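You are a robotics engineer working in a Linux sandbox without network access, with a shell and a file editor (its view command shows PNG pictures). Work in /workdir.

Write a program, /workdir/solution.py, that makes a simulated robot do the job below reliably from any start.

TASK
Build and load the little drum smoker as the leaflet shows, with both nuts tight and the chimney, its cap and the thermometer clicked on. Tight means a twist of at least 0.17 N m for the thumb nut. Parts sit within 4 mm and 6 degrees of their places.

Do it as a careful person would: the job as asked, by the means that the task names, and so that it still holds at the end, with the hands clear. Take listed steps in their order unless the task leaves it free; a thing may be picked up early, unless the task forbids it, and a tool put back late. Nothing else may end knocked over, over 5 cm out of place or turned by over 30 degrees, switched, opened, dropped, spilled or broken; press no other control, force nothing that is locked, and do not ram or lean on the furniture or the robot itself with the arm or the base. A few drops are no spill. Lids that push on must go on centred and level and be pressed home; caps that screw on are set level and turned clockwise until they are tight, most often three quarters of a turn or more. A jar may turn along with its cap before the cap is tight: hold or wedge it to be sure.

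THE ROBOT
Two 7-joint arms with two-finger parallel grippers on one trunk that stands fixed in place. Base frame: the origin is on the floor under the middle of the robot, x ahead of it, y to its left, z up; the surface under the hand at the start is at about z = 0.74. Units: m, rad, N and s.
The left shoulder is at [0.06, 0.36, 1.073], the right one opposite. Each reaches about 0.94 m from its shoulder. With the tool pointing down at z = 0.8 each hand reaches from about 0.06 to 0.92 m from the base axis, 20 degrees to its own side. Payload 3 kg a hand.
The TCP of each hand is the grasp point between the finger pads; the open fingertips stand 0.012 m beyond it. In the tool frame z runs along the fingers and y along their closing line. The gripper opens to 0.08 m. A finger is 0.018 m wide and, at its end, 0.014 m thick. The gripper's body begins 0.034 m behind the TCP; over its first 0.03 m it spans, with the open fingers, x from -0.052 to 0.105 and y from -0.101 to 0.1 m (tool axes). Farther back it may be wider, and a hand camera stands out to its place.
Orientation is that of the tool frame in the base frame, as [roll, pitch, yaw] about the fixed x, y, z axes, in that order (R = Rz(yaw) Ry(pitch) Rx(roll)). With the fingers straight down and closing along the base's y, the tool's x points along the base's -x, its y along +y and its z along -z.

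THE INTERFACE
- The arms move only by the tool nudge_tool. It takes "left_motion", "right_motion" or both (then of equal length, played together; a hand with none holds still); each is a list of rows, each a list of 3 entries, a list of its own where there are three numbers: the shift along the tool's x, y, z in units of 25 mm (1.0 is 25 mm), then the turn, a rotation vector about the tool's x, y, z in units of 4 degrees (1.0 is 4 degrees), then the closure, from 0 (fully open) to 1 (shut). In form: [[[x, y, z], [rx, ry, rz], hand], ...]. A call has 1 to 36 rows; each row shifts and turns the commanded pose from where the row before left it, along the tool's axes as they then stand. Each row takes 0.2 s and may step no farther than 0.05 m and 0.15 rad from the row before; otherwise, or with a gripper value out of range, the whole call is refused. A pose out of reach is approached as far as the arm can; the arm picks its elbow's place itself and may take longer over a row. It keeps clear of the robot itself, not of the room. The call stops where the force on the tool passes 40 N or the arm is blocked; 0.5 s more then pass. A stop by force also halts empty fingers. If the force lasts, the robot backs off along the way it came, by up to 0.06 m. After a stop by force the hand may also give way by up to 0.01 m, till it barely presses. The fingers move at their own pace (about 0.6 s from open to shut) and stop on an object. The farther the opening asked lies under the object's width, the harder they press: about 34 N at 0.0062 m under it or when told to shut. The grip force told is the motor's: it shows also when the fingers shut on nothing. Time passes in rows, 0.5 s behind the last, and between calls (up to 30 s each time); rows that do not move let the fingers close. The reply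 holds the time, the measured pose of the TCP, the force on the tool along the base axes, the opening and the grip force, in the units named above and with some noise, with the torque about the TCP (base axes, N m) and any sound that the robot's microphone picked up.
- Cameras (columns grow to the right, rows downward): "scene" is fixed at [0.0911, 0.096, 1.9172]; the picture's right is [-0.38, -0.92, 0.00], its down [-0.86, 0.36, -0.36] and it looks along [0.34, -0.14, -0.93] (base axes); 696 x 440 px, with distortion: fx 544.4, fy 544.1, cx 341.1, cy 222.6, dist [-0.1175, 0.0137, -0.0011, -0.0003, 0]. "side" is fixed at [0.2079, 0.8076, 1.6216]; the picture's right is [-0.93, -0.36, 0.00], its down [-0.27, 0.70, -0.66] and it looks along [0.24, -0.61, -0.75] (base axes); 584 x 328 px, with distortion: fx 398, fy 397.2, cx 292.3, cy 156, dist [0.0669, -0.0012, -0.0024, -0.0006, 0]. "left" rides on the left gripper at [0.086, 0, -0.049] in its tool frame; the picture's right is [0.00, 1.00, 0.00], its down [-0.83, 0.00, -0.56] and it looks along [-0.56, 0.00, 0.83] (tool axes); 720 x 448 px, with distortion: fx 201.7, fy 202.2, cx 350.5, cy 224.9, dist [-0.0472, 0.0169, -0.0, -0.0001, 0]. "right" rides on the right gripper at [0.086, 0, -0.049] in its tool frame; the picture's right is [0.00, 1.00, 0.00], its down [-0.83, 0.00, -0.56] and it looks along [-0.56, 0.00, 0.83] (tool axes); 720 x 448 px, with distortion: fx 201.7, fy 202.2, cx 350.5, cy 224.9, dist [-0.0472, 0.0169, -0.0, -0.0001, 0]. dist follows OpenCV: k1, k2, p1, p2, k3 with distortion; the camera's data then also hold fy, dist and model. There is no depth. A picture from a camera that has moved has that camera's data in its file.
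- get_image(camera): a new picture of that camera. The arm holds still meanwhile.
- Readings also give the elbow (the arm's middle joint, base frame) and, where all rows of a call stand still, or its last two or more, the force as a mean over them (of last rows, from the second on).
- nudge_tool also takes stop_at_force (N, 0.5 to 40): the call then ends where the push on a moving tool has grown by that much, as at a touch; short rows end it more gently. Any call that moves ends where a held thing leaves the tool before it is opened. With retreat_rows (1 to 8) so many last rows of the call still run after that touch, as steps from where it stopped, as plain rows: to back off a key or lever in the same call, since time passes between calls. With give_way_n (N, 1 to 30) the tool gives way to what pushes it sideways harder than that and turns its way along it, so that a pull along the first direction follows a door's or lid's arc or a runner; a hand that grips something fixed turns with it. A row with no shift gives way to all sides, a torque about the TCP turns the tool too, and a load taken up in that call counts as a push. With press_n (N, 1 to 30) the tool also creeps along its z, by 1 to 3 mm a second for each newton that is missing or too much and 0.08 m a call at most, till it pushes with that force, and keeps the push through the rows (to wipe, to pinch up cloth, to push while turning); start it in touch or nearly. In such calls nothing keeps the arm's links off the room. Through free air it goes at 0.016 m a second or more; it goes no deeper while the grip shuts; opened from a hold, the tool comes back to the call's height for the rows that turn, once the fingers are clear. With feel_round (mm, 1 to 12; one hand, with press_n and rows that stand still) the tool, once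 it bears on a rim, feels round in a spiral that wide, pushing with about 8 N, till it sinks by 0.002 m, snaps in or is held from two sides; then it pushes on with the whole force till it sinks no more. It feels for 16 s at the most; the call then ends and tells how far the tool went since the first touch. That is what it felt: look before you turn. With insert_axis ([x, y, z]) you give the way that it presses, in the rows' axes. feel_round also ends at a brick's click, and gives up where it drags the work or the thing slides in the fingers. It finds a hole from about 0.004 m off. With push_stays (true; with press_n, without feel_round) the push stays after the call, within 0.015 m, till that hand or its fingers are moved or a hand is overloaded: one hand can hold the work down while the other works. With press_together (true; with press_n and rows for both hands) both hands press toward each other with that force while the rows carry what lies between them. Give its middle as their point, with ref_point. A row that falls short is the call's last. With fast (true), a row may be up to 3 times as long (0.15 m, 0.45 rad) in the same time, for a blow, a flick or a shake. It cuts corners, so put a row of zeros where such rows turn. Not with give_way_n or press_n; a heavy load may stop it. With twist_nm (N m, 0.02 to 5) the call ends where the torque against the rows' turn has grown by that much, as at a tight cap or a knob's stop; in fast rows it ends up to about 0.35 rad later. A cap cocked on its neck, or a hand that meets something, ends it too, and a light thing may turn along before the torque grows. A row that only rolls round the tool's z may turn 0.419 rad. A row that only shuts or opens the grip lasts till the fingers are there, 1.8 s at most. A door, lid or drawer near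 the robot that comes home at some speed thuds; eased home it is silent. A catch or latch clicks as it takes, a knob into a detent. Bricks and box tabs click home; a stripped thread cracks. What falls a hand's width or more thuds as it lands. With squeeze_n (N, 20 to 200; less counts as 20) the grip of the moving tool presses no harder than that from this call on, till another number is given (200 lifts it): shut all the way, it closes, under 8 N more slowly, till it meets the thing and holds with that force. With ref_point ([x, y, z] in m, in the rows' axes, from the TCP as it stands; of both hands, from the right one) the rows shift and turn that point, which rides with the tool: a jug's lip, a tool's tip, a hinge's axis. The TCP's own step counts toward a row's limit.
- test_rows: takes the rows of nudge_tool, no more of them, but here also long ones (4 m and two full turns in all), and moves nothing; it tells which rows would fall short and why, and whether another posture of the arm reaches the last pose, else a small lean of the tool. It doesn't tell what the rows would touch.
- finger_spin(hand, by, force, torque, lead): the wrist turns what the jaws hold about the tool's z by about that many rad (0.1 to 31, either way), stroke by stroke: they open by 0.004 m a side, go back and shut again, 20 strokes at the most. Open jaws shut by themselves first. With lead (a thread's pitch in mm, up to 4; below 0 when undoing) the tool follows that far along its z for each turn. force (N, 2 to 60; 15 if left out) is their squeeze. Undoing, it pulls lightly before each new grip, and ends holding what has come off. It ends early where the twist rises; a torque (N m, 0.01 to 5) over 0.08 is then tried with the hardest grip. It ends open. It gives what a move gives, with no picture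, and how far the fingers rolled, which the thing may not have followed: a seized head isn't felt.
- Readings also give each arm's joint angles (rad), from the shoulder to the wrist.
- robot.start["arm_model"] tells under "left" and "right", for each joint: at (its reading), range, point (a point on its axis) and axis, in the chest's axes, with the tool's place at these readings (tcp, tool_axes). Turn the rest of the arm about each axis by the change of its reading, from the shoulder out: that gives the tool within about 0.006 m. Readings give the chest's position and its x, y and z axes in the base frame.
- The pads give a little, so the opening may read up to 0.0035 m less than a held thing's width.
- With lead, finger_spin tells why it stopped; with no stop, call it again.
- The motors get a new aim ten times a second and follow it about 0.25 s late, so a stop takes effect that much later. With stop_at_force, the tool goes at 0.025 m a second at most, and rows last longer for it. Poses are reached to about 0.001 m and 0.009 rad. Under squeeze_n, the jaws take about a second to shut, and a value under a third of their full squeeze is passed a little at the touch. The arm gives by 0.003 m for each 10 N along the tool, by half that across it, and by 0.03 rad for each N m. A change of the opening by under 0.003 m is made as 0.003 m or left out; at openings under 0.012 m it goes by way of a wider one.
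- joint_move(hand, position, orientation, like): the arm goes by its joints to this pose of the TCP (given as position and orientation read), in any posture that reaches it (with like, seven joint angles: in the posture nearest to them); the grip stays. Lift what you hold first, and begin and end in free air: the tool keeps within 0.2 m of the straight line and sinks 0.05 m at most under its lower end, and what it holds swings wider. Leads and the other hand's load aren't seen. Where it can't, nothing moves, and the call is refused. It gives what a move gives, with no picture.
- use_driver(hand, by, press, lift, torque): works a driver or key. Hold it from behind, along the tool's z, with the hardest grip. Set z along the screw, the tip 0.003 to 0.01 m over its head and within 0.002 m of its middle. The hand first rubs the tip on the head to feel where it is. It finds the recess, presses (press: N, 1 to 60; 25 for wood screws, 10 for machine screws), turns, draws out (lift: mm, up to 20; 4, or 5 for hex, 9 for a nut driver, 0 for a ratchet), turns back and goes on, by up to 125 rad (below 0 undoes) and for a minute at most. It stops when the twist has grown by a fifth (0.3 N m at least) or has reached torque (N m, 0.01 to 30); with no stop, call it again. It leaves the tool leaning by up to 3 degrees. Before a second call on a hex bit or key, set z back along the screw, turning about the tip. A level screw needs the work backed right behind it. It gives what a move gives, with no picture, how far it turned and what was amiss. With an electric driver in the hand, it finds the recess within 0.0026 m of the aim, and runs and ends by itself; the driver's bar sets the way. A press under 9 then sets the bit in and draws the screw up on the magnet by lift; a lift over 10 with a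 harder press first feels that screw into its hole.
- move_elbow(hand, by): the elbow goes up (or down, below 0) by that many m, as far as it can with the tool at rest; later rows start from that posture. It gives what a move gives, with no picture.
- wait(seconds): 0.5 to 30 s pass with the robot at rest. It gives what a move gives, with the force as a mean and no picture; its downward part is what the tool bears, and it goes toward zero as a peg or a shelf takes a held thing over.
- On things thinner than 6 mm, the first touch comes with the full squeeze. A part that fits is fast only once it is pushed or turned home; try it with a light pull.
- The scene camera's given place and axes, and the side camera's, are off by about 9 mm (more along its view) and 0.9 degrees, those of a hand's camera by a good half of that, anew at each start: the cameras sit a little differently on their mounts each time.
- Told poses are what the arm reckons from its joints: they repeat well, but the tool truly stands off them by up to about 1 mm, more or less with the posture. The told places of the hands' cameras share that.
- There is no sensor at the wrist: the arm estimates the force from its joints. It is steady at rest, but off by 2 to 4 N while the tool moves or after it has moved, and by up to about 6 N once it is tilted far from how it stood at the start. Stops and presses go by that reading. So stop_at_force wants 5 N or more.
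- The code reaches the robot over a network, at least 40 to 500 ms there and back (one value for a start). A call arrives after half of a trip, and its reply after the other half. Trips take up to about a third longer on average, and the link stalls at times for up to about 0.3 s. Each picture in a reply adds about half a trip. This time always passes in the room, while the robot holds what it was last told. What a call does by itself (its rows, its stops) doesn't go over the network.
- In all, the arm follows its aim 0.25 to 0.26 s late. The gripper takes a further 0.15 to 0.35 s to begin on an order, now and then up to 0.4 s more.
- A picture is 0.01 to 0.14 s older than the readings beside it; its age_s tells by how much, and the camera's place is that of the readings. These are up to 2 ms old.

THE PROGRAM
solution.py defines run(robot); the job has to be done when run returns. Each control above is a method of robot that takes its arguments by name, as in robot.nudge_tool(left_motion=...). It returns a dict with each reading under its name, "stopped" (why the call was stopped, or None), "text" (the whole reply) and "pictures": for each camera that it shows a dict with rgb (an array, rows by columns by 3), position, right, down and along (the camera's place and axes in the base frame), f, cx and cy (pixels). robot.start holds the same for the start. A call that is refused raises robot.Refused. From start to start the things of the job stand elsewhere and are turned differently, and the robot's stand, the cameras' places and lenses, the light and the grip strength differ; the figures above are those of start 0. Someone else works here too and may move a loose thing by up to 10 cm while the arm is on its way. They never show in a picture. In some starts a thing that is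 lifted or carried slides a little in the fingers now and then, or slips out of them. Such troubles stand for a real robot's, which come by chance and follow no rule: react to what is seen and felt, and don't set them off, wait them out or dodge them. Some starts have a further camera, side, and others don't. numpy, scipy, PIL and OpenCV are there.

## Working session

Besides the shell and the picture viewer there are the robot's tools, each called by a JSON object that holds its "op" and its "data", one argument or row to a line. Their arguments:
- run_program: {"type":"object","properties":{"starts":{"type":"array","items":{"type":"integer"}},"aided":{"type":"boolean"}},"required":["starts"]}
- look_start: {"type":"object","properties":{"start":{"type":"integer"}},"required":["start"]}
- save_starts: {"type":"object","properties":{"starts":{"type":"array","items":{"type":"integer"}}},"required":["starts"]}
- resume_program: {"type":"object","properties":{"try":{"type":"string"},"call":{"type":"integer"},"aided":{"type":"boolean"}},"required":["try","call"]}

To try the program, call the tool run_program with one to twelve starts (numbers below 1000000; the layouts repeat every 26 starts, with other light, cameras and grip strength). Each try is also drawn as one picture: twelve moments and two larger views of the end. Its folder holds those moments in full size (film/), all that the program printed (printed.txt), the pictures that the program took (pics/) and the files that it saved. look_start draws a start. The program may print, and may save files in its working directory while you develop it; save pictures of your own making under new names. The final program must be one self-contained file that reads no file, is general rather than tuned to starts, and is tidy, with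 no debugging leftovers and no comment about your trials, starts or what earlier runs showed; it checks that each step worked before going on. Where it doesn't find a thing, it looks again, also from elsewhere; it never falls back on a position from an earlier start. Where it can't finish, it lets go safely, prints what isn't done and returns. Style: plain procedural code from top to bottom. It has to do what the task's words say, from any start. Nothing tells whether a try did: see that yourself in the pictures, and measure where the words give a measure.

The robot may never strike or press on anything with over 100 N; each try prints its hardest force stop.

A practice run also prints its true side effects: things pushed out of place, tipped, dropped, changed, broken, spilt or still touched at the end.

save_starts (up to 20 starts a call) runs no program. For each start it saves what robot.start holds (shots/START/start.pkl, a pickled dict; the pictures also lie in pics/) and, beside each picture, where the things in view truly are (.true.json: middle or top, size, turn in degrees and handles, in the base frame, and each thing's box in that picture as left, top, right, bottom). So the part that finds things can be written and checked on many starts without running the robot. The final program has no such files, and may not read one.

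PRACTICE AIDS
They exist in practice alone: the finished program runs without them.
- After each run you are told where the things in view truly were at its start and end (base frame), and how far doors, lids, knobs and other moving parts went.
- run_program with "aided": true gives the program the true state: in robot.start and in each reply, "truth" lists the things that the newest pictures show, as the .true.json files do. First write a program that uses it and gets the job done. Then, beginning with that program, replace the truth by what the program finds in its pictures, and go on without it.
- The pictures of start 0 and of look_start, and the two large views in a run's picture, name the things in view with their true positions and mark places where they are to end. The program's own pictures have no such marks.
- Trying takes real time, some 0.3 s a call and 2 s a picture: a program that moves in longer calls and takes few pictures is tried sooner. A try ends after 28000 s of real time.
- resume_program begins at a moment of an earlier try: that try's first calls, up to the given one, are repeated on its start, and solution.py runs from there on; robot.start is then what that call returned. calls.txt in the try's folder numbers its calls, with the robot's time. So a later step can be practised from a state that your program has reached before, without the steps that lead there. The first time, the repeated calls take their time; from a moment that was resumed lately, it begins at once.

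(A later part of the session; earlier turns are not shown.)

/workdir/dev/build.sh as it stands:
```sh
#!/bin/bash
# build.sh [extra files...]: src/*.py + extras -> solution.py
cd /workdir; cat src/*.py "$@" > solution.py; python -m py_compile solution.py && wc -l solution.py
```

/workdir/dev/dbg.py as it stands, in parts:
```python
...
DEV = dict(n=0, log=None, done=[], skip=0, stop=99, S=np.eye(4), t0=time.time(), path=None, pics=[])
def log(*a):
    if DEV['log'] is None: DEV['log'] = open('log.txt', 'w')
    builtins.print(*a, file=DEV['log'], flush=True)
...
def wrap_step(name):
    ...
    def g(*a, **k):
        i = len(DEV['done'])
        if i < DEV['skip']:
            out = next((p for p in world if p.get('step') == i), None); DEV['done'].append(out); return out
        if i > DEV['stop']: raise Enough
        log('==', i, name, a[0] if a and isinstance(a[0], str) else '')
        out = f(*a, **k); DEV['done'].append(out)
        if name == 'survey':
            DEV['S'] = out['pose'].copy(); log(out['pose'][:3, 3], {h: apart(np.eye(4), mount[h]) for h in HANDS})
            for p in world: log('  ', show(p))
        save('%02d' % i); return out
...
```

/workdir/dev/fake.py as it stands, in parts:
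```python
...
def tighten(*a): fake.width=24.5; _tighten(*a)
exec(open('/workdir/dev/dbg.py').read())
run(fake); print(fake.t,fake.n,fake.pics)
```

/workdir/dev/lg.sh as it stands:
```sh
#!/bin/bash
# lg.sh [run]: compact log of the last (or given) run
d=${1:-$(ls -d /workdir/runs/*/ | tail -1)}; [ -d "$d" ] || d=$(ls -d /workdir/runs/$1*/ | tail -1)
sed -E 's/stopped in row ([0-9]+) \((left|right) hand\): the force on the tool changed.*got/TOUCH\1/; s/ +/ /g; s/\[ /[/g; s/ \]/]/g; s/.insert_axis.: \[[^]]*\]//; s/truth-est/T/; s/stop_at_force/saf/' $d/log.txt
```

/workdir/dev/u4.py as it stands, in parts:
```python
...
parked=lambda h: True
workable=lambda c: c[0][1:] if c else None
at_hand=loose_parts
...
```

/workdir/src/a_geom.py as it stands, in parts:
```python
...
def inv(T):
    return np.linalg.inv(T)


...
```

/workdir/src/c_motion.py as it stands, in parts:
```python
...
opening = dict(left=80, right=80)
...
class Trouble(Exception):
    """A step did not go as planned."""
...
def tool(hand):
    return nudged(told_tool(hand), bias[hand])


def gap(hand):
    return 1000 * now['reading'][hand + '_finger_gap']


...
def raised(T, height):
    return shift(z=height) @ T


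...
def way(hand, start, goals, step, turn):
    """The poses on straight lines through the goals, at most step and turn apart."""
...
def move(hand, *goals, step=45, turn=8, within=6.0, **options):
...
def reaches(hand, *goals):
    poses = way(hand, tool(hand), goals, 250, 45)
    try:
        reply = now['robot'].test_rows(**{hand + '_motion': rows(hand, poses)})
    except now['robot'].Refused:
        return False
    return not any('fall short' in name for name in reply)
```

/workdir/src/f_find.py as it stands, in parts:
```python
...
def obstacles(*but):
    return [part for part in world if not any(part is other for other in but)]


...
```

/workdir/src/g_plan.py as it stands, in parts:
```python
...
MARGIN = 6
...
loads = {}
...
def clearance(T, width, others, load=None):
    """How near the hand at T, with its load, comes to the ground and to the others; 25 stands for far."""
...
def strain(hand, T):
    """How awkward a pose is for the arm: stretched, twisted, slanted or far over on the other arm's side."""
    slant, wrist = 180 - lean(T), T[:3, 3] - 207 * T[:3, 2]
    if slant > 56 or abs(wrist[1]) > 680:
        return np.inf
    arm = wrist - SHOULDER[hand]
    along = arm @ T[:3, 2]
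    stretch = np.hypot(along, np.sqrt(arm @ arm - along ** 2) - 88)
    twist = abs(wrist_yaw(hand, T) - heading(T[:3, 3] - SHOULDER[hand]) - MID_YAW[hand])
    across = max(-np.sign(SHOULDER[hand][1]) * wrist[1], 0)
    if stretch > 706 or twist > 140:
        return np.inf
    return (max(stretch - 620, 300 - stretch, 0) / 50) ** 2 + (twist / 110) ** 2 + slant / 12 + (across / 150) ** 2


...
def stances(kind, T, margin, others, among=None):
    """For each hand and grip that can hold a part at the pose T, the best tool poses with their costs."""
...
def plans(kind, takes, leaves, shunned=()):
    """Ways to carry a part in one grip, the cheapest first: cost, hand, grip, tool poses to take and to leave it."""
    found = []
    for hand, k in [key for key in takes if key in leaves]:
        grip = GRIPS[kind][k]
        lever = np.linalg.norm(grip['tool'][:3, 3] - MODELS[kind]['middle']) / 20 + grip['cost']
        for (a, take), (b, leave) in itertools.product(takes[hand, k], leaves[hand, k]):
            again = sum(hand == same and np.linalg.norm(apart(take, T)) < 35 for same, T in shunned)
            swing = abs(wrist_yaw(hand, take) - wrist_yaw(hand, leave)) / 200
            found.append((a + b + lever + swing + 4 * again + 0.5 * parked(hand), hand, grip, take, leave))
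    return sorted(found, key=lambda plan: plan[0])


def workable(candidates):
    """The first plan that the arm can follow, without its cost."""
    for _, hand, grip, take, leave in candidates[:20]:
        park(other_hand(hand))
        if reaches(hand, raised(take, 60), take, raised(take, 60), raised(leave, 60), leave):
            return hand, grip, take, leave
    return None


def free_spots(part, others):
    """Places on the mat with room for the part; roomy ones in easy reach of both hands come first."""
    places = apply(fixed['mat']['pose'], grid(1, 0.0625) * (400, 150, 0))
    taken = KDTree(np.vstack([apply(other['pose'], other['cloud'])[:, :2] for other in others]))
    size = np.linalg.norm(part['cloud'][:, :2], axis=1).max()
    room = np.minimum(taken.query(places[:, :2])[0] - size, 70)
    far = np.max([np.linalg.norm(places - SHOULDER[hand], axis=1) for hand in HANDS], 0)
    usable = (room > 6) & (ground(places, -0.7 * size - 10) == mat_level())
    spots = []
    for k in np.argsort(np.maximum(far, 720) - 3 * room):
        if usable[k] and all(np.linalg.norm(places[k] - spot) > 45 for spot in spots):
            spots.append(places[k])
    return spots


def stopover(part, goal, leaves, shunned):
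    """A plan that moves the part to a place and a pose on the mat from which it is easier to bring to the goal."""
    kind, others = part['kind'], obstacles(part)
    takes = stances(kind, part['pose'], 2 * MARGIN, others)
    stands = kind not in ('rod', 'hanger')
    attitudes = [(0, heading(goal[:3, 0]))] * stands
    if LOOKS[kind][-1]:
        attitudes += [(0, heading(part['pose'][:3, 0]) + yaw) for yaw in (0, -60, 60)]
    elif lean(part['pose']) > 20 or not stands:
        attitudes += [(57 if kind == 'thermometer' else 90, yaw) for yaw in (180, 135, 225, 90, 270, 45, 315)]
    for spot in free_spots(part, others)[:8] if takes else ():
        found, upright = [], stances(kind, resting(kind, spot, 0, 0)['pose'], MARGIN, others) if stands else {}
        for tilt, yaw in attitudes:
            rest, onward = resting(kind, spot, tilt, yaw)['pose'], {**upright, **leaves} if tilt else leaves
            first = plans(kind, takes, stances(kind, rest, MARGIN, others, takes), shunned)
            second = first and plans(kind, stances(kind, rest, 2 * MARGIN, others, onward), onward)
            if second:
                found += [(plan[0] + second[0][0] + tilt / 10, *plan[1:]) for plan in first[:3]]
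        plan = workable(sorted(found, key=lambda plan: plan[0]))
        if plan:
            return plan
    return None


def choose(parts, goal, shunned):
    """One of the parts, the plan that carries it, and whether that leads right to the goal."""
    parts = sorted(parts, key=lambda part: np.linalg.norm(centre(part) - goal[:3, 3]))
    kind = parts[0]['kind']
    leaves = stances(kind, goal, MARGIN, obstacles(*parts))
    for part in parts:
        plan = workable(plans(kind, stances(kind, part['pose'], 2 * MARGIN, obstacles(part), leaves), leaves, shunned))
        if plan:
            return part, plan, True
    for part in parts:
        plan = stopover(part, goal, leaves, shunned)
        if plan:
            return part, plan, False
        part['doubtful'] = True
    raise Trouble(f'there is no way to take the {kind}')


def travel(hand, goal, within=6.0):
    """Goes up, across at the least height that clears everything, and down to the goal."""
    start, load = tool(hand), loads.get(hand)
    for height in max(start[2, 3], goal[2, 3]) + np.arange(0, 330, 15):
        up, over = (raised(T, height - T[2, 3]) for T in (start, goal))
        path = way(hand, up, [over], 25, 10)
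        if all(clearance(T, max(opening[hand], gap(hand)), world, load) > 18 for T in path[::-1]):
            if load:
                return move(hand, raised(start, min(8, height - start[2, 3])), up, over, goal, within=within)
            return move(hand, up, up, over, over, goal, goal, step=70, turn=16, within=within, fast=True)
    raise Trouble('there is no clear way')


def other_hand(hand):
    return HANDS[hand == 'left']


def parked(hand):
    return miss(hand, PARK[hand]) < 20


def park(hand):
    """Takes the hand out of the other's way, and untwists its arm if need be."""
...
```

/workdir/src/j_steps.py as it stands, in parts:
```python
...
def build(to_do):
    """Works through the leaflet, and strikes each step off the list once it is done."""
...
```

```bash
cd /workdir; dev/lg.sh | cut -c1-240 | awk 'NR<=175'
```

```text
== 10 tighten 
148 t363/4 l nudge 13 {'fast': True} [-121.8 3.4 145.2] y-90 l14.5 F [1.1 0. 0.9] Mz0.01 gap 36.7/0 q3 0.3 
149 pic left
 follow [-1.8 1.5 0. 0. -0. 0.1] drum [-0.3 -0.4 71.6] l0.2 y-90.4 s0.69 T[0.9 -1.7 -1.2] tilt 0 yaw -90.0
150 t367/3 l nudge 12 {'saf': 7} [-121.9 0.7 99.9] y-90 l14.4 F [0.3 0.4 1.] Mz0.05 gap 36.7/0 q3 0.3 
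151 t370/3 r nudge 6 {'fast': True} [121.1 -1.1 145.5] y90 l14.3 F [-0.7 -0.4 0.2] Mz0.02 gap 36.7/0 q3 -0.2 
152 pic right
 follow [1. -2.3 -0. -0. -0. -0.1] drum [2. 0.6 71.6] l0.2 y-90.4 s0.68 T[-0.1 0.6 -1.1] tilt 0 yaw -90.0
153 t374/5 r nudge 12 {'saf': 7} [124.3 0.1 101.2] y90 l14.6 F [-0.8 0.2 0.5] Mz0.23 gap 36.7/0 q3 -0.1 
 hold [-5. 0. 25.5] 36 room 2.3
 hold [-2. 0. 20.5] 36 room 3.0
154 t386/48 l nudge 36 {'fast': True} [-120.3 2.5 100.] y-127 l15.2 F [-1.2 -3.2 0.4] Mz-0.05 gap 23.8/34 q3 0.4 
154 t386/48 r nudge 36 {'fast': True} [119.2 -2.5 94.7] y54 l19.0 F [-1.6 0.9 1.2] Mz0.04 gap 24.1/33 q3 -0.2 
 nuts (array([616., -61., 842.]), -152.0) (array([616., 171., 842.]), -79.0)
155 t398/50 l nudge 36 {'fast': True} [-119.8 3.1 100.6] y-126 l15.1 F [-4.2 -1.9 1.7] Mz0.08 gap 23.8/34 q3 0.4 
155 t398/50 r nudge 36 {'fast': True} [118.9 -1.7 95.4] y53 l18.8 F [-0.9 0.4 0.5] Mz0.08 gap 24.0/34 q3 -0.2 
 nuts (array([617., -61., 842.]), -81.0) (array([617., 171., 842.]), -10.0)
156 t408/50 l nudge 36 {'fast': True} [-121.5 4.3 101.6] y-126 l15.1 F [2.3 -1. 2.8] Mz-0.02 gap 23.8/34 q3 0.4 
156 t408/50 r nudge 36 {'fast': True} [119.6 -1.2 94.8] y54 l18.7 F [-3.2 0.3 0.2] Mz0.03 gap 24.1/34 q3 -0.2 
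 nuts (array([618., -61., 841.]), -12.0) (array([617., 171., 841.]), 60.0)
157 t420/52 l nudge 36 {'fast': True} [-119.9 2.4 99.9] y-126 l15.1 F [1.4 0.1 1.5] Mz0.02 gap 23.8/34 q3 0.3 
157 t420/52 r nudge 36 {'fast': True} [119.2 -0.9 95.7] y53 l19.1 F [-2.7 -1.8 -0.1] Mz-0.02 gap 24.1/34 q3 -0.2 
 nuts (array([617., -62., 840.]), 56.0) (array([616., 170., 840.]), 127.0)
158 t431/45 l nudge 36 {'fast': True} [-121. 3.2 100.2] y-126 l15.1 F [1.7 2.2 0.9] Mz0.15 gap 23.8/34 q3 0.4 
158 t431/45 r nudge 36 {'fast': True} [119.4 -1.5 94.5] y54 l18.7 F [-1.7 -1.1 -0.3] Mz0.09 gap 24.1/34 q3 -0.2 
 nuts (array([617., -61., 839.]), 121.0) (array([616., 171., 839.]), -165.0)
159 t442/56 l nudge 36 {'fast': True} [-120.4 2.6 100.2] y-126 l15.1 F [1.1 0.5 0.2] Mz0.04 gap 23.8/34 q3 0.4 
159 t442/56 r nudge 36 {'fast': True} [118.3 -2. 95.6] y54 l18.8 F [-3.8 -2.4 0.1] Mz0.08 gap 24.0/34 q3 -0.2 
 nuts (array([616., -61., 838.]), -171.0) (array([616., 171., 838.]), -97.0)
160 t454/61 l nudge 36 {'fast': True} [-120.5 3. 100.2] y-126 l15.3 F [-0.1 0.4 1.3] Mz0.05 gap 23.8/34 q3 0.4 
160 t454/61 r nudge 36 {'fast': True} [119. -1.2 94.9] y53 l18.7 F [-2.9 -1. 0.2] Mz0.01 gap 23.8/34 q3 -0.2 
 nuts (array([617., -61., 838.]), -105.0) (array([617., 171., 838.]), -28.0)
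 hold [-4. 0. 25.5] 16 room 3.3
 hold [-2. 0. 20.5] 16 room 4.4
161 t466/67 l nudge 36 {'fast': True} [-119.6 1.4 101.] y-106 l16.2 F [1.8 -2.5 0.8] Mz0.06 gap 23.8/34 q3 0.4 
161 t466/67 r nudge 36 {'fast': True} [120. -1.5 96.2] y74 l19.2 F [-2. 0.8 -0.7] Mz0.22 gap 23.7/34 q3 -0.1 
 nuts (array([616., -61., 837.]), 127.0) (array([617., 171., 837.]), -156.0)
162 t472/22 l nudge 18 {'fast': True} [-121. 2.1 100.7] y-106 l16.0 F [4.9 0.9 -0.9] Mz0.04 gap 23.8/34 q3 0.4 
162 t472/22 r nudge 18 {'fast': True} [121.2 -1.6 96.2] y73 l19.0 F [-1.4 -3. 3.1] Mz0.20 gap 24.0/33 q3 -0.1 
 nuts (array([617., -61., 837.]), 115.0) (array([618., 171., 837.]), -167.0)
 hold [-2. 0. 20.5] 8 room 2.5
 hold [-2. 0. 20.5] 8 room 6.1
163 t480/40 l nudge 26 {'fast': True} [-118.1 0.6 95.] y-98 l19.3 F [6.2 3.6 0.1] Mz0.15 gap 24.1/34 q3 0.4 
163 t480/40 r nudge 26 {'fast': True} [118.5 0.1 94.6] y82 l18.5 F [-3.8 -0.6 0.3] Mz0.36 gap 24.1/34 q3 -0.1 
 nuts (array([617., -61., 837.]), 115.0) (array([617., 171., 837.]), -168.0)
164 t482/7 l nudge 1 [-117.8 -0.6 94.9] y-98 l19.3 F [1. 3.3 0.4] Mz0.02 gap 33.1/0 q3 0.4 
164 t482/7 r nudge 1 [119.1 1.2 94.8] y81 l18.5 F [-0.3 -0.2 -0.6] Mz0.02 gap 33.1/0 q3 -0.1 
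 twist {'l': 0.12, 'r': 0.34}
165 t490/31 l nudge 26 {'fast': True} [-119. 1. 95.1] y-98 l18.8 F [6.4 1.9 -0.7] Mz0.19 gap 24.1/34 q3 0.4 
165 t490/31 r nudge 26 {'fast': True} [120.1 -1.1 95.8] y82 l19.1 F [-6.1 -2.2 2.5] Mz0.31 gap 24.1/34 q3 -0.1 
 nuts (array([616., -61., 837.]), 113.0) (array([618., 171., 837.]), -170.0)
166 t492/10 l nudge 1 [-118. 0.2 95.1] y-98 l18.7 F [2.1 1.2 -0.6] Mz-0.08 gap 33.1/0 q3 0.4 
166 t492/10 r nudge 1 [120.1 -0.9 95.8] y82 l19.1 F [-1. 0.1 -1.] Mz0.03 gap 33.1/0 q3 -0.1 
 twist {'l': 0.26, 'r': 0.27}
167 t499/29 l nudge 26 {'fast': True} [-119.2 0.9 95.9] y-98 l19.1 F [4.8 1. -0.1] Mz0.12 gap 24.1/34 q3 0.4 
167 t499/29 r nudge 26 {'fast': True} [119.7 -0.8 95.6] y82 l19.1 F [-4.4 -3.6 0.8] Mz0.29 gap 24.1/34 q3 -0.1 
 nuts (array([617., -61., 837.]), 112.0) (array([618., 171., 837.]), -171.0)
168 t502/11 l nudge 1 [-118.4 0.4 94.8] y-98 l19.1 F [2.6 1. -0.6] Mz-0.03 gap 33.1/0 q3 0.4 
168 t502/11 r nudge 1 [119.7 -0.8 95.6] y81 l19.1 F [-1.1 -0.7 -1.4] Mz0.02 gap 33.1/0 q3 -0.1 
 twist {'l': 0.14, 'r': 0.27}
169 t510/25 l nudge 26 {'fast': True} [-118.9 0.8 96.5] y-98 l19.0 F [6.4 2.2 0.8] Mz0.12 gap 24.0/34 q3 0.4 
169 t510/25 r nudge 26 {'fast': True} [120.2 -0.2 95.8] y82 l18.9 F [-6.3 -1.8 1.9] Mz0.30 gap 24.0/34 q3 -0.1 
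 nuts (array([617., -61., 837.]), 111.0) (array([618., 171., 837.]), -172.0)
170 t512/12 l nudge 1 [-118.9 0.6 96.5] y-98 l19.0 F [1.3 1.4 0.7] Mz-0.11 gap 33.0/0 q3 0.4 
170 t512/12 r nudge 1 [120.2 -0.1 95.8] y82 l18.9 F [-1.5 0.5 -0.7] Mz0.02 gap 33.0/0 q3 -0.1 
 twist {'l': 0.22, 'r': 0.27}
171 t520/25 l nudge 26 {'fast': True} [-118.6 0.5 96.1] y-99 l19.1 F [6.4 1.9 2.3] Mz0.18 gap 24.1/34 q3 0.4 
171 t520/25 r nudge 26 {'fast': True} [120.2 -0.3 95.6] y82 l18.9 F [-5.1 -3.6 1.4] Mz0.25 gap 24.0/34 q3 -0.1 
 nuts (array([617., -61., 837.]), 110.0) (array([617., 171., 837.]), -173.0)
172 t522/8 l nudge 1 [-118.6 0.3 96.] y-99 l19.1 F [0.9 0.8 1.9] Mz-0.03 gap 33.1/0 q3 0.4 
172 t522/8 r nudge 1 [120. -0.2 95.7] y82 l18.9 F [-1. 0.2 -0.7] Mz0.05 gap 33.0/0 q3 -0.1 
 twist {'l': 0.2, 'r': 0.19}
173 t530/34 l nudge 26 {'fast': True} [-118.2 0.3 94.5] y-98 l19.1 F [3.8 0.3 0.5] Mz0.16 gap 24.1/34 q3 0.4 
173 t530/34 r nudge 26 {'fast': True} [119.8 -0.2 94.1] y82 l18.9 F [-3.3 0.6 0.3] Mz0.41 gap 24.1/34 q3 -0.1 
 nuts (array([617., -61., 837.]), 110.0) (array([617., 171., 837.]), -174.0)
174 t532/7 l nudge 1 [-118.2 -0.1 94.3] y-99 l19.2 F [0.2 1.8 0.6] Mz-0.10 gap 33.1/0 q3 0.4 
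174 t532/7 r nudge 1 [120.1 0.7 94.2] y81 l18.9 F [0.2 0.8 0.1] Mz0.06 gap 33.1/0 q3 -0.1 
 twist {'l': 0.25, 'r': 0.34}
175 t539/33 l nudge 26 {'fast': True} [-118. 0.7 95.1] y-98 l18.9 F [2.5 0.7 1.4] Mz0.25 gap 24.1/34 q3 0.4 
175 t539/33 r nudge 26 {'fast': True} [119.7 -1. 96.] y82 l19.1 F [-4.3 1.1 -1.2] Mz0.28 gap 23.8/34 q3 -0.1 
 nuts (array([616., -61., 837.]), 109.0) (array([617., 171., 837.]), -175.0)
176 t541/9 l nudge 1 [-117.9 0.3 95.] y-98 l18.9 F [0.4 0.3 0.8] Mz0.02 gap 33.1/0 q3 0.4 
176 t541/9 r nudge 1 [120.1 -0.1 96.1] y81 l19.0 F [-1.8 1.4 -1.1] Mz-0.01 gap 32.9/0 q3 -0.1 
 twist {'l': 0.23, 'r': 0.29}
177 t548/32 l nudge 26 {'fast': True} [-118.4 0.6 95.9] y-98 l19.1 F [4.1 2.6 1.4] Mz0.29 gap 24.0/34 q3 0.4 
177 t548/32 r nudge 26 {'fast': True} [119.3 -1.2 95.6] y82 l19.0 F [-4.8 -3.9 1.1] Mz0.39 gap 23.8/33 q3 -0.0 
 nuts (array([616., -61., 837.]), 108.0) (array([617., 171., 837.]), -176.0)
178 t551/12 l nudge 1 [-118.4 0.5 96.] y-98 l19.1 F [0.3 1.2 0.3] Mz0.01 gap 33.0/0 q3 0.4 
178 t551/12 r nudge 1 [119.3 -1.2 95.6] y82 l19.0 F [-0.5 -0.6 -1.5] Mz0.10 gap 32.9/0 q3 -0.0 
 twist {'l': 0.27, 'r': 0.29}
179 t553/3 l nudge 4 [-118.6 -0.6 140.1] y-99 l19.1 F [1.2 0. -0.9] Mz0.03 gap 37.0/0 q3 0.5 
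180 t555/3 r nudge 4 [119.3 -0.6 140.] y82 l19.0 F [-1. 0.1 -0.9] Mz0.03 gap 36.9/0 q3 -0.1 
## saved 10 at call 180 real 1310 cpu 13
== 11 install rod
181 t566/11 r nudge 15 {'fast': True} [576.5 -220.1 347.7] y-0 l0.3 F [0.4 0.3 -0.3] Mz0.00 gap 36.9/0 q3 -0.3 
 plan rod [-65.8 -150.5 15.7] l90.0 y-89.8 s0.62 T[0.4 -0.9 -0.8] tilt 15 yaw -90.0 left [-9. 0. -20.] pitch 90 cpu 6.9
183 t569/4 l nudge 9 {'fast': True} [-85.9 -152. 84.4] y-90 l8.0 F [2.4 1.3 -1.4] Mz0.01 gap 22.1/0 q3 0.4 
184 pic left
 take [-0.1 -0. -0. 0. 0. 0.] rod [-65.7 -150.6 15.7] l90.0 y0.2 s0.58 T[0.5 -0.9 -0.8] tilt 15 yaw -90.0
185 t573/6 l nudge 13 {'saf': 9} [-85.2 -151.8 24.7] y-90 l7.8 F [1.7 0.6 1.3] Mz0.07 gap 22.1/0 q3 0.1 
186 t575/3 l nudge 1 [-85.2 -151.8 24.8] y-90 l7.8 F [1.8 1. 1.] Mz0.05 gap 8.7/34 q3 0.1 
187 t578/6 l nudge 12 [-17.4 15. 219.9] y-90 l0.1 F [1.1 1.3 -0.5] Mz0.07 gap 8.7/34 q3 0.5 
188 pic left
 measure_load [-0.1 -0.1 0. 0. 0.2 0.3] rod [1.5 15.6 210.1] l90.4 y49.1 s0.85 T[0.6 -0.8 -0.6] tilt 9 yaw -90.0
 follow [-0.4 2.3 -0.3 0. -0. -0.] drum [-0.3 0.2 71.2] l0.1 y-90.5 s0.71 T[0.3 0.3 -0.8] tilt 0 yaw -91.0
189 t580/3 l nudge 2 [-20. 15.1 211.] y-90 l0.7 F [0.8 0.1 -0.9] Mz0.03 gap 8.7/34 q3 0.5 
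190 t585/6 l nudge 16 {'saf': 6} [-19.6 23.9 182.5] y-91 l0.5 F [-0.1 0.6 3.6] Mz0.18 gap 8.9/34 q3 0.5 
 lowered 0.2
191 t588/8 l nudge 6 [-19.9 23.5 244.3] y-91 l0.7 F [0.9 0.4 -0.2] Mz0.08 gap 17.8/0 q3 0.5 
192 pic left
 confirm [-1.6 -1.6 -0.6 -0.3 0. -0.6] rod [1.5 22.5 172.6] l89.7 y-114.9 s0.80 T[0.8 0.1 0.9] tilt 18 yaw -91.0
## saved 11 at call 192 real 1371 cpu 21
== 12 install rod
 plan rod [-65. -205.6 14.] l90.0 y-89.8 s0.70 T[0.6 -0.1 0.8] tilt 15 yaw -90.0 left [-9. 0. 0.] pitch 90 cpu 3.9
194 t596/3 l nudge 11 {'fast': True} [-63.6 -205.8 83.2] y-90 l0.1 F [0.5 1.4 0.8] Mz0.03 gap 21.7/0 q3 0.5 
195 pic left
 take [0.3 -0. -0. 0. 0. -0.1] rod [-64.9 -205.3 14.] l90.0 y90.0 s0.60 T[0.3 -0. 0.8] tilt 15 yaw -90.0
196 t600/6 l nudge 13 {'saf': 9} [-63.9 -205. 22.9] y-90 l0.1 F [1. 0.3 1.6] Mz0.02 gap 21.7/0 q3 0.3 
197 t602/5 l nudge 1 [-63.9 -205. 23.] y-90 l0.1 F [1.5 0.2 1.6] Mz0.03 gap 8.7/34 q3 0.3 
198 t605/10 l nudge 12 [-1. -14.4 219.7] y-91 l0.5 F [0.3 -0.2 0.5] Mz0.11 gap 8.7/34 q3 0.6 
199 pic left
 measure_load [-0. -0. -0. 0. 0.1 0.] rod [-2. -14.8 211.6] l89.7 y-104.8 s0.83 T[1. -0.3 -0.2] tilt 15 yaw -91.0
 follow [-0.7 0.3 -0.1 0. -0. -0.3] drum [-0.6 -0.5 71.1] l0.1 y-90.7 s0.76 T[1.1 0. -0.7] tilt 0 yaw -91.0
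200 t607/3 l nudge 2 [0.8 -15.9 210.5] y-91 l0.1 F [1. 1.4 0.] Mz0.02 gap 8.7/34 q3 0.6 
201 t612/9 l nudge 16 {'saf': 6} [-0.1 -24.1 182.3] y-91 l0.3 F [2. 2.2 1.8] Mz0.01 gap 8.7/34 q3 0.5 TOUCH16 
 lowered 0.3
202 t614/5 l nudge 6 [-0.1 -24.8 246.9] y-91 l0.3 F [0.7 -0.3 0.] Mz-0.05 gap 17.7/0 q3 0.6 
203 pic left
 confirm [0.2 0. -0. 0. -0. -0.] rod [-1. -24.4 173.] l90.0 y169.1 s0.76 T[1.8 -0.3 0.3] tilt 15 yaw -91.0
## saved 12 at call 203 real 1427 cpu 25
== 13 install hanger
 plan hanger [-204.6 0.2 98.9] l0.3 y-0.3 s0.66 T[0.6 0.1 -0.3] tilt 0 yaw 0.0 left [0. 0. 15.] pitch 0 cpu 0.1
205 t619/3 l nudge 12 {'fast': True} [-204.4 0.6 174.2] y-0 l0.5 F [1.3 0.1 0.6] Mz0.04 gap 25.6/0 q3 0.3 
206 pic left
 take [-0.1 0.2 0.1 -0. 0. -0.] hanger [-204.8 0.2 99.] l0.3 y-0.3 s0.56 T[0.7 -0.1 -0.3] tilt 0 yaw 0.0
207 t624/5 l nudge 14 {'saf': 9} [-204.6 0.3 114.] y-0 l0.2 F [0.2 2. 1.1] Mz-0.02 gap 25.6/0 q3 0.3 
208 t625/3 l nudge 1 [-204.7 0.3 114.2] y-0 l0.3 F [0.4 2.2 1.7] Mz-0.03 gap 12.7/34 q3 0.3 
209 t630/10 l nudge 19 [40.1 -1.5 296.6] y-91 l0.7 F [0.5 1.5 0.5] Mz-0.02 gap 12.7/34 q3 0.6 
210 pic left
 measure_load [-0.1 -0.2 -0.1 0.2 -0.1 -0.] hanger [40.3 -1.6 281.4] l0.7 y-91.1 s0.59 T[0.9 0.2 0.3] tilt 1 yaw -91.0
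 follow [-0. 0. -0.1 0. -0. -0.2] drum [-0.7 -0.6 71.] l0.1 y-91.0 s0.58 T[1.1 0. -0.6] tilt 0 yaw -91.0
211 t632/3 l nudge 2 [41.1 -1.7 286.9] y-91 l0.6 F [1.7 1.3 0.6] Mz0.11 gap 12.7/34 q3 0.6 
212 t638/16 l nudge 20 {'saf': 6} [43. -0.1 193.9] y-91 l0.5 F [1.1 1.1 1.8] Mz0.06 gap 12.7/34 q3 0.5 TOUCH20 
 lowered 0.5
213 t640/8 l nudge 6 [42.7 -0.7 259.6] y-91 l0.6 F [-0.2 1.6 0.] Mz0.15 gap 21.7/0 q3 0.6 
214 pic left
 confirm [1.1 -0.9 1. 0.2 0. 0.4] hanger [42.2 -0.3 179.3] l0.3 y-90.6 s0.73 T[1.7 -0.2 -0.7] tilt 0 yaw -90.0
## saved 13 at call 214 real 1483 cpu 26
== 14 install hanger
 plan hanger [-204.4 -39.8 99.5] l0.3 y-0.5 s0.68 T[0.6 0.2 -0.9] tilt 0 yaw 0.0 left [0. 0. 15.] pitch 0 cpu 0.3
216 t646/4 l nudge 12 {'fast': True} [-205. -40.8 173.5] y-0 l0.6 F [1.9 1.2 1.3] Mz0.03 gap 25.6/0 q3 0.3 
217 pic left
 take [-0.2 0.2 -0.1 -0. 0. -0.] hanger [-204.6 -40. 99.4] l0.3 y-0.5 s0.60 T[0.8 0.1 -0.8] tilt 0 yaw 0.0
218 t650/7 l nudge 13 {'saf': 9} [-203.9 -40.5 114.7] y-0 l0.4 F [1.9 1. 0.9] Mz0.06 gap 25.6/0 q3 0.3 
219 t651/5 l nudge 1 [-204. -40.5 114.7] y-0 l0.5 F [1.8 0.8 0.6] Mz0.06 gap 12.7/34 q3 0.3 
220 t656/12 l nudge 19 [11.7 -0.5 296.6] y-91 l0.6 F [1. 0.8 -0.2] Mz0.04 gap 12.7/34 q3 0.5 
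221 pic left
 measure_load [-0. -0. 0. 0.1 -0.1 -0.] hanger [12.1 -1.1 281.3] l0.4 y-90.7 s0.53 T[1.2 0.1 -0.7] tilt 1 yaw -90.0
 follow [-0.1 0.1 -0.1 0. -0. 0.2] drum [-0.7 -0.7 70.9] l0.1 y-90.7 s0.68 T[1.2 -0.1 -0.5] tilt 0 yaw -91.0
222 t658/4 l nudge 2 [12.7 -1.8 286.9] y-91 l0.4 F [1.1 1.4 1.2] Mz0.11 gap 12.7/34 q3 0.5 
223 t664/15 l nudge 20 {'saf': 6} [12.8 -0.3 194.7] y-90 l0.4 F [-0.6 0.8 1.2] Mz0.09 gap 12.7/34 q3 0.5 TOUCH20 
 lowered 1.2
224 t666/9 l nudge 6 [13.3 -0.2 259.2] y-90 l0.4 F [-0.1 2.5 0.3] Mz0.01 gap 21.7/0 q3 0.5 
225 pic left
 confirm [0.5 -0.1 0.1 -0. -0.2 -0.] hanger [13.4 -0.5 178.3] l0.1 y-90.7 s0.64 T[1.8 1.2 0.4] tilt 0 yaw -90.0
## saved 14 at call 225 real 1546 cpu 27
== 15 install hanger
 plan hanger [-204.5 40.2 99.1] l0.2 y-0.2 s0.63 T[0.7 0.1 -0.3] tilt 0 yaw 0.0 left [0. 0. 15.] pitch 0 cpu 0.1
227 t671/5 l nudge 12 {'fast': True} [-205.4 39.5 173.9] y-0 l0.4 F [0.5 0. 0.9] Mz0.09 gap 25.6/0 q3 0.2 
228 pic left
 take [0.1 0.4 0.1 0. -0.1 -0.] hanger [-204.8 40.3 99.2] l0.1 y-0.2 s0.58 T[0.5 -0.2 -0.4] tilt 0 yaw 0.0
229 t675/5 l nudge 13 {'saf': 9} [-204.9 40.4 114.4] y-0 l0.2 F [0.1 0.4 1.3] Mz0.12 gap 25.6/0 q3 0.2 
230 t676/8 l nudge 1 [-204.8 40.4 114.5] y-0 l0.3 F [-0.2 0.6 1.5] Mz0.11 gap 12.7/34 q3 0.2 
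231 t681/15 l nudge 19 [-14. -0.8 295.5] y-91 l0.3 F [1.5 0.9 0.8] Mz0.02 gap 12.7/34 q3 0.4 
232 pic left
```

```bash
cd /workdir; dev/lg.sh | cut -c1-240 | awk 'NR>175' | grep -v " pic " | tail -n +22
```

```text
 confirm [-0.5 1.4 0.4 -0. -0.2 -0.1] hanger [-44.4 -0.8 178.6] l0.1 y-90.8 s0.67 T[1.1 0.3 0.1] tilt 0 yaw -91.0
## saved 16 at call 247 real 1658 cpu 29
== 17 install lid
248 t722/5 l nudge 13 {'fast': True} [-466.3 -217.5 348.1] y0 l0.1 F [1.8 -0.2 -1.2] Mz0.15 gap 21.7/0 q3 0.0 
 plan lid [368.5 90.1 -0.5] l0.6 y-146.0 s0.63 T[0.1 0. 1.2] tilt 0 yaw -146.0 right [0. 0. 57.] pitch 0 cpu 0.5
250 t726/3 r nudge 14 {'fast': True} [368.1 90. 116.6] y34 l0.9 F [0.8 -0.2 -1.9] Mz0.02 gap 36.9/0 q3 -0.1 
 take [0.6 0.6 0.1 -0.1 0. -0.] lid [367.9 90.6 -0.4] l0.7 y-146.0 s0.78 T[-0.5 -0.6 1.1] tilt 0 yaw -146.0
252 t730/5 r nudge 13 {'saf': 9} [368.4 92.2 56.8] y34 l0.4 F [0.6 0.6 -1.] Mz0.15 gap 36.9/0 q3 -0.1 
253 t732/4 r nudge 1 [367.9 92.3 57.] y34 l0.3 F [-0.6 1. 0.1] Mz0.04 gap 25.8/34 q3 -0.1 
254 t736/9 r nudge 16 [-2.1 -0.6 264.1] y89 l0.4 F [0.8 0.3 -4.2] Mz-0.03 gap 25.8/34 q3 0.1 
 measure_load [-0.3 -0.1 -0.1 0.1 0.2 0.] lid [-1.6 -1.1 206.5] l0.3 y-90.4 s0.63 T[1.1 -1. 0.9] tilt 1 yaw -90.0
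 follow [0.1 -0.4 -0. 0. -0. 0.1] drum [-0.6 -0.6 70.9] l0.1 y-90.5 s0.55 T[1.1 0.1 -0.5] tilt 0 yaw -91.0
256 t739/3 r nudge 2 [-0.6 -1.1 255.] y90 l0.5 F [0.1 0. -3.6] Mz0.12 gap 25.8/34 q3 0.1 
257 t741/4 r nudge 7 {'saf': 6} [-1.3 -0.5 238.9] y90 l0.2 F [1. 0.5 0.7] Mz0.15 gap 25.8/34 q3 0.1 
 lowered -0.6
258 t744/7 r nudge 6 [-0.4 -1.5 301.5] y90 l0.7 F [-0.3 0.1 -0.8] Mz-0.10 gap 33.8/0 q3 0.1 
 confirm [0.2 -0.4 -0.1 0. 0.1 -0.2] lid [-0.2 -0.5 182.] l0.2 y-90.7 s0.81 T[0.7 -1.4 0.4] tilt 0 yaw -91.0
## saved 17 at call 259 real 1705 cpu 31
== 18 install thermometer
260 t751/6 r nudge 14 {'fast': True} [577.8 -215.7 347.9] y0 l0.1 F [-0.5 0.7 -0.6] Mz0.03 gap 33.8/0 q3 -0.3 
 plan thermometer [-242.1 -157.8 -0.3] l0.0 y-90.0 s0.86 left [0. 0. 36.1] pitch 25 cpu 2.5
262 t756/6 l nudge 12 {'fast': True} [-242.4 -158. 95.8] y-0 l25.1 F [0.4 2.1 1.4] Mz-0.04 gap 46.6/0 q3 1.8 
 take [0.1 -0. 0.2 -0. 0. 0.] thermometer [-242.1 -157.7 -0.1] l0.1 y-0.0 s0.68 
264 t761/4 l nudge 14 {'saf': 9} [-241.5 -157.4 35.6] y-0 l25.0 F [1.7 2.7 0.2] Mz0.03 gap 46.6/0 q3 2.0 
265 t763/3 l nudge 1 [-241.4 -157.3 35.3] y0 l24.9 F [1.7 2.7 -0.1] Mz-0.05 gap 34.9/34 q3 2.0 
266 t767/8 l nudge 16 [-45.8 0.6 289.9] y-61 l24.7 F [0.2 0.7 0.4] Mz0.15 gap 34.9/34 q3 1.8 
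 measure_load [-0. -0.1 0. 0. 0.1 -0.] thermometer [-46.2 -0.2 254.2] l0.5 y-60.8 s0.52 
 follow [0.2 -1.8 -0. 0. 0. -0.2] lid [1.6 -0.3 182.1] l0.1 y-91.0 s0.70 T[0.5 0.3 0.4] tilt 0 yaw -91.0
268 t769/5 l nudge 2 [-44.1 -0.2 281.4] y-61 l24.9 F [1.1 1.3 0.7] Mz0.06 gap 34.9/34 q3 1.9 
269 t772/8 l nudge 10 {'saf': 6} [-44.4 0.9 270.8] y-61 l24.9 F [0.6 2.7 0.2] Mz0.07 gap 34.9/34 q3 1.9 TOUCH6 
 lowered 14.3
270 t773/11 l nudge 5 {'press_n': 15} [-44.2 1. 261.] y-61 l25.0 F [-0.2 3.6 9.4] Mz0.17 gap 34.9/34 q3 1.9 
271 t775/10 l nudge 5 {'press_n': 22} [-44.7 1. 256.3] y-61 l25.2 F [-3.6 2.5 22.] Mz0.10 gap 34.9/34 q3 1.9 {'heard': 'snap'}
272 t778/7 l nudge 6 [-43.6 1. 311.8] y-61 l24.9 F [0.2 3.3 -0.1] Mz0.08 gap 42.9/0 q3 1.8 
 confirm [0.3 0.1 0.1 -0.1 0.2 0.] thermometer [-44.5 0.8 221.2] l0.3 y-91.0 s0.69 
## saved 18 at call 273 real 1783 cpu 34
== 19 install chimney
274 t782/4 l nudge 12 {'fast': True} [-466.8 -216.8 347.2] y-0 l0.2 F [1.1 0.7 0.9] Mz0.05 gap 42.9/0 q3 0.7 
275 t787/5 r nudge 14 {'fast': True} [255.7 -242.3 62.] y58 l12.0 F [-1.3 -0.9 0.6] Mz0.13 gap 80.0/0 q3 -0.5 
277 t792/4 r nudge 16 {'fast': True} [256.9 -241.8 61.8] y222 l11.9 F [0.6 -0.3 -0.7] Mz-0.07 gap 80.0/0 q3 -0.6 
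 oriented chimney [236.4 -229.3 14.9] l90.3 y58.3 s0.79 [-0.5 -0.9 -0.]
279 t799/6 r nudge 23 {'fast': True} [577. -217.4 347.7] y0 l0.2 F [-0.3 0.1 -3.2] Mz0.05 gap 80.0/0 q3 -0.2 
 plan chimney [236.4 -229.3 14.9] l90.3 y58.3 s0.79 left [-4.5 0. 36.] pitch 40 cpu 1.0
281 t805/7 l nudge 19 {'fast': True} [267.9 -246.5 233.6] y-114 l52.2 F [0.4 1.7 2.5] Mz0.08 gap 39.9/0 q3 0.9 {'left hand out of reach, approached as far as the arm can': 'row 16 (row 16: the arm would meet the other arm; short by 0.021 m 
!! Trying again: the left hand fell short.
 plan chimney [236.4 -229.3 14.9] l90.3 y58.3 s0.79 left [-4.5 0. 36.] pitch 40 cpu 0.7
283 t808/2 l nudge 8 {'fast': True} [266.9 -246.1 233.2] y-114 l52.0 F [1.1 2. 3.] Mz0.01 gap 39.9/0 q3 0.9 {'left hand out of reach, approached as far as the arm can': 'row 3 (row 3: the arm would meet the other arm; short by 0.004 m and 0
!! Trying again: the left hand fell short.
 plan chimney [236.4 -229.3 14.9] l90.3 y58.3 s0.79 left [-4.5 0. 36.] pitch 40 cpu 1.0
285 t810/2 l nudge 8 {'fast': True} [267. -246.1 233.2] y-114 l52.0 F [1.1 2.1 3.] Mz0.00 gap 39.9/0 q3 0.9 {'left hand out of reach, approached as far as the arm can': 'row 3 (row 3: the arm would meet the other arm; short by 0.004 m and 0
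!! Trying again: the left hand fell short.
 plan chimney [236.4 -229.3 14.9] l90.3 y58.3 s0.79 left [-4.5 0. 36.] pitch 40 cpu 0.9
287 t813/2 l nudge 8 {'fast': True} [266.9 -246.1 233.2] y-114 l52.0 F [1.1 1.8 3.] Mz0.03 gap 39.9/0 q3 0.9 {'left hand out of reach, approached as far as the arm can': 'row 3 (row 3: the arm would meet the other arm; short by 0.004 m and 
!! Trying again: the left hand fell short.
 plan chimney [236.4 -229.3 14.9] l90.3 y58.3 s0.79 left [-4.5 0. 36.] pitch 40 cpu 1.1
289 t816/2 l nudge 8 {'fast': True} [266.9 -246.1 233.2] y-114 l52.0 F [1.1 1.9 3.2] Mz0.01 gap 39.9/0 q3 0.9 {'left hand out of reach, approached as far as the arm can': 'row 3 (row 3: the arm would meet the other arm; short by 0.004 m and
!! Trying again: the left hand fell short.
 plan chimney [236.4 -229.3 14.9] l90.3 y58.3 s0.79 left [-4.5 0. 36.] pitch 40 cpu 1.1
291 t819/2 l nudge 8 {'fast': True} [266.9 -246.1 233.2] y-114 l52.0 F [1.2 2. 3.3] Mz0.01 gap 39.9/0 q3 0.9 {'left hand out of reach, approached as far as the arm can': 'row 3 (row 3: the arm would meet the other arm; short by 0.004 m and 
!! Trying again: the left hand fell short.
 plan chimney [236.4 -229.3 14.9] l90.3 y58.3 s0.79 left [-4.5 0. 36.] pitch 40 cpu 0.7
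293 t822/2 l nudge 8 {'fast': True} [267. -246.1 233.2] y-114 l52.0 F [1.4 2. 3.2] Mz0.02 gap 39.9/0 q3 0.9 {'left hand out of reach, approached as far as the arm can': 'row 3 (row 3: the arm would meet the other arm; short by 0.004 m and 0
!! Trying again: the left hand fell short.
 plan chimney [236.4 -229.3 14.9] l90.3 y58.3 s0.79 left [-4.5 0. 36.] pitch 40 cpu 0.8
295 t825/3 l nudge 8 {'fast': True} [267. -246.1 233.2] y-114 l52.0 F [1.2 2.1 3.1] Mz0.00 gap 39.9/0 q3 0.9 {'left hand out of reach, approached as far as the arm can': 'row 3 (row 3: the arm would meet the other arm; short by 0.004 m and 
!! Trying again: the left hand fell short.
!! Stopped because the chimney could not be fitted. Not done: chimney, cap.
296 t829/4 l nudge 17 {'fast': True} [-467. -215.1 346.1] y-0 l0.0 F [-0.4 1.4 0.4] Mz0.04 gap 39.9/0 q3 0.1 
real 1856 cpu 42
```

```bash
cd /workdir
python - <<'EOF'
p='src/g_plan.py'; s=open(p).read()
s=s.replace("    if stretch > 706 or twist > 140:","    if stretch > 706 or twist > 140 or across > 205:")
s=s.replace('''            found.append((a + b + lever + swing + 4 * again + 0.5 * parked(hand), hand, grip, take, leave))
''','''            if again < 3:
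                found.append((a + b + lever + swing + 4 * again + 0.5 * parked(hand), hand, grip, take, leave))
''')
a=s.index("def workable"); b=s.index("def free_spots")
s=s[:a]+'''def route(hand, start, goal, width, others, load=None):
    """The poses over start and over goal between which the hand passes just clear of everything."""
    for height in max(start[2, 3], goal[2, 3]) + np.arange(0, 330, 15):
        up, over = (raised(T, height - T[2, 3]) for T in (start, goal))
        if all(clearance(T, width, others, load) > 18 for T in way(hand, up, [over], 25, 10)[::-1]):
            return up, over
    raise Trouble('there is no clear way')


def workable(part, candidates):
    """The first plan that the arm can follow, without its cost."""
    for _, hand, grip, take, leave in candidates[:12]:
        park(other_hand(hand))
        load, width = dict(part, pose=inv(grip['tool'])), grip['width'] + 2 * MARGIN
        if reaches(hand, *route(hand, tool(hand), raised(take, 60), width, world), take,
                   *route(hand, take, raised(leave, 60), width, obstacles(part), load), leave):
            return hand, grip, take, leave
    return None


'''+s[b:]
s=s.replace("workable(sorted(found","workable(part, sorted(found")
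s=s.replace("""        plan = workable(plans(kind, stances(kind, part['pose'], 2 * MARGIN, obstacles(part), leaves), leaves, shunned))
""","""        takes = stances(kind, part['pose'], 2 * MARGIN, obstacles(part), leaves)
        plan = workable(part, plans(kind, takes, leaves, shunned))
""")
a=s.index("def travel"); b=s.index("def other_hand")
s=s[:a]+'''def travel(hand, goal, within=6.0):
    """Goes up, across and down to the goal; quickly if the hand is empty."""
    start, load = tool(hand), loads.get(hand)
    up, over = route(hand, start, goal, max(opening[hand], gap(hand)), world, load)
    if load:
        move(hand, raised(start, min(8, (up - start)[2, 3])), up, over, goal, within=within)
    else:
        move(hand, up, up, over, over, goal, goal, step=70, turn=16, within=within, fast=True)


'''+s[b:]
open(p,'w').write(s)
p='dev/u4.py'; s=open(p).read()
s=s.replace("workable=lambda c:","workable=lambda p,c:")
open(p,'w').write(s)
p='dev/dbg.py'; s=open(p).read()
s=s.replace("        log('==', i, name,","""        if i and i not in DEV.get('only', [i]): DEV['done'].append(None); return None
        log('==', i, name,""")
open(p,'w').write(s)
EOF
cat > dev/only.sh <<'EOF'
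#!/bin/bash
# only.sh "python expr of steps": debug build that does only these steps
echo "DEV['only']=$1" > /tmp/only.py; /workdir/dev/build.sh dev/dbg.py /tmp/only.py $2
EOF
chmod +x dev/only.sh; cd dev; (python u4.py 12 17 11 > o1.txt 2>&1 &  FLIP=1 python u4.py 0 13 > o2.txt 2>&1; python fake.py 0 | tail -2; wait); cat o1.txt o2.txt; grep -rn "fall short\|^REFUSED" ../runs/02*/log.txt | cut -c1-250 | head -5
```

```text
The smoker is built and loaded.
630.6999999999999 195 61

== 12 [666.13 155.6 ] ther STOP l p80 s2.3/2.1 c2/12l p45 s1.3/3.7 c6/13 5s| chim STOP r p90 s0.1/0.6 c6/7r p40 s4.9/3.3 c4/12 2s| 
== 17 [517.87 105.4 ] chim STOP r p90 s0.0/3.7 c7/7r p40 s5.3/3.3 c4/12 3s| 
== 11 [566.66 155.57] chun STOP r p45 s3.8/5.1 c1/6l p0 s1.7/0.0 c17/9 12s| ther l p25 s5.5/2.1 c4/13 | chim r p45 s3.0/3.8 c9/12 | 
== 0 [616.1   55.45] chim STOP r p90 s0.2/1.2 c7/7r p40 s4.5/3.4 c4/12 3s| 
== 13 [616.94  55.47] chim STOP r p90 s0.1/1.2 c7/7r p40 s4.4/3.4 c4/12 4s| 
```

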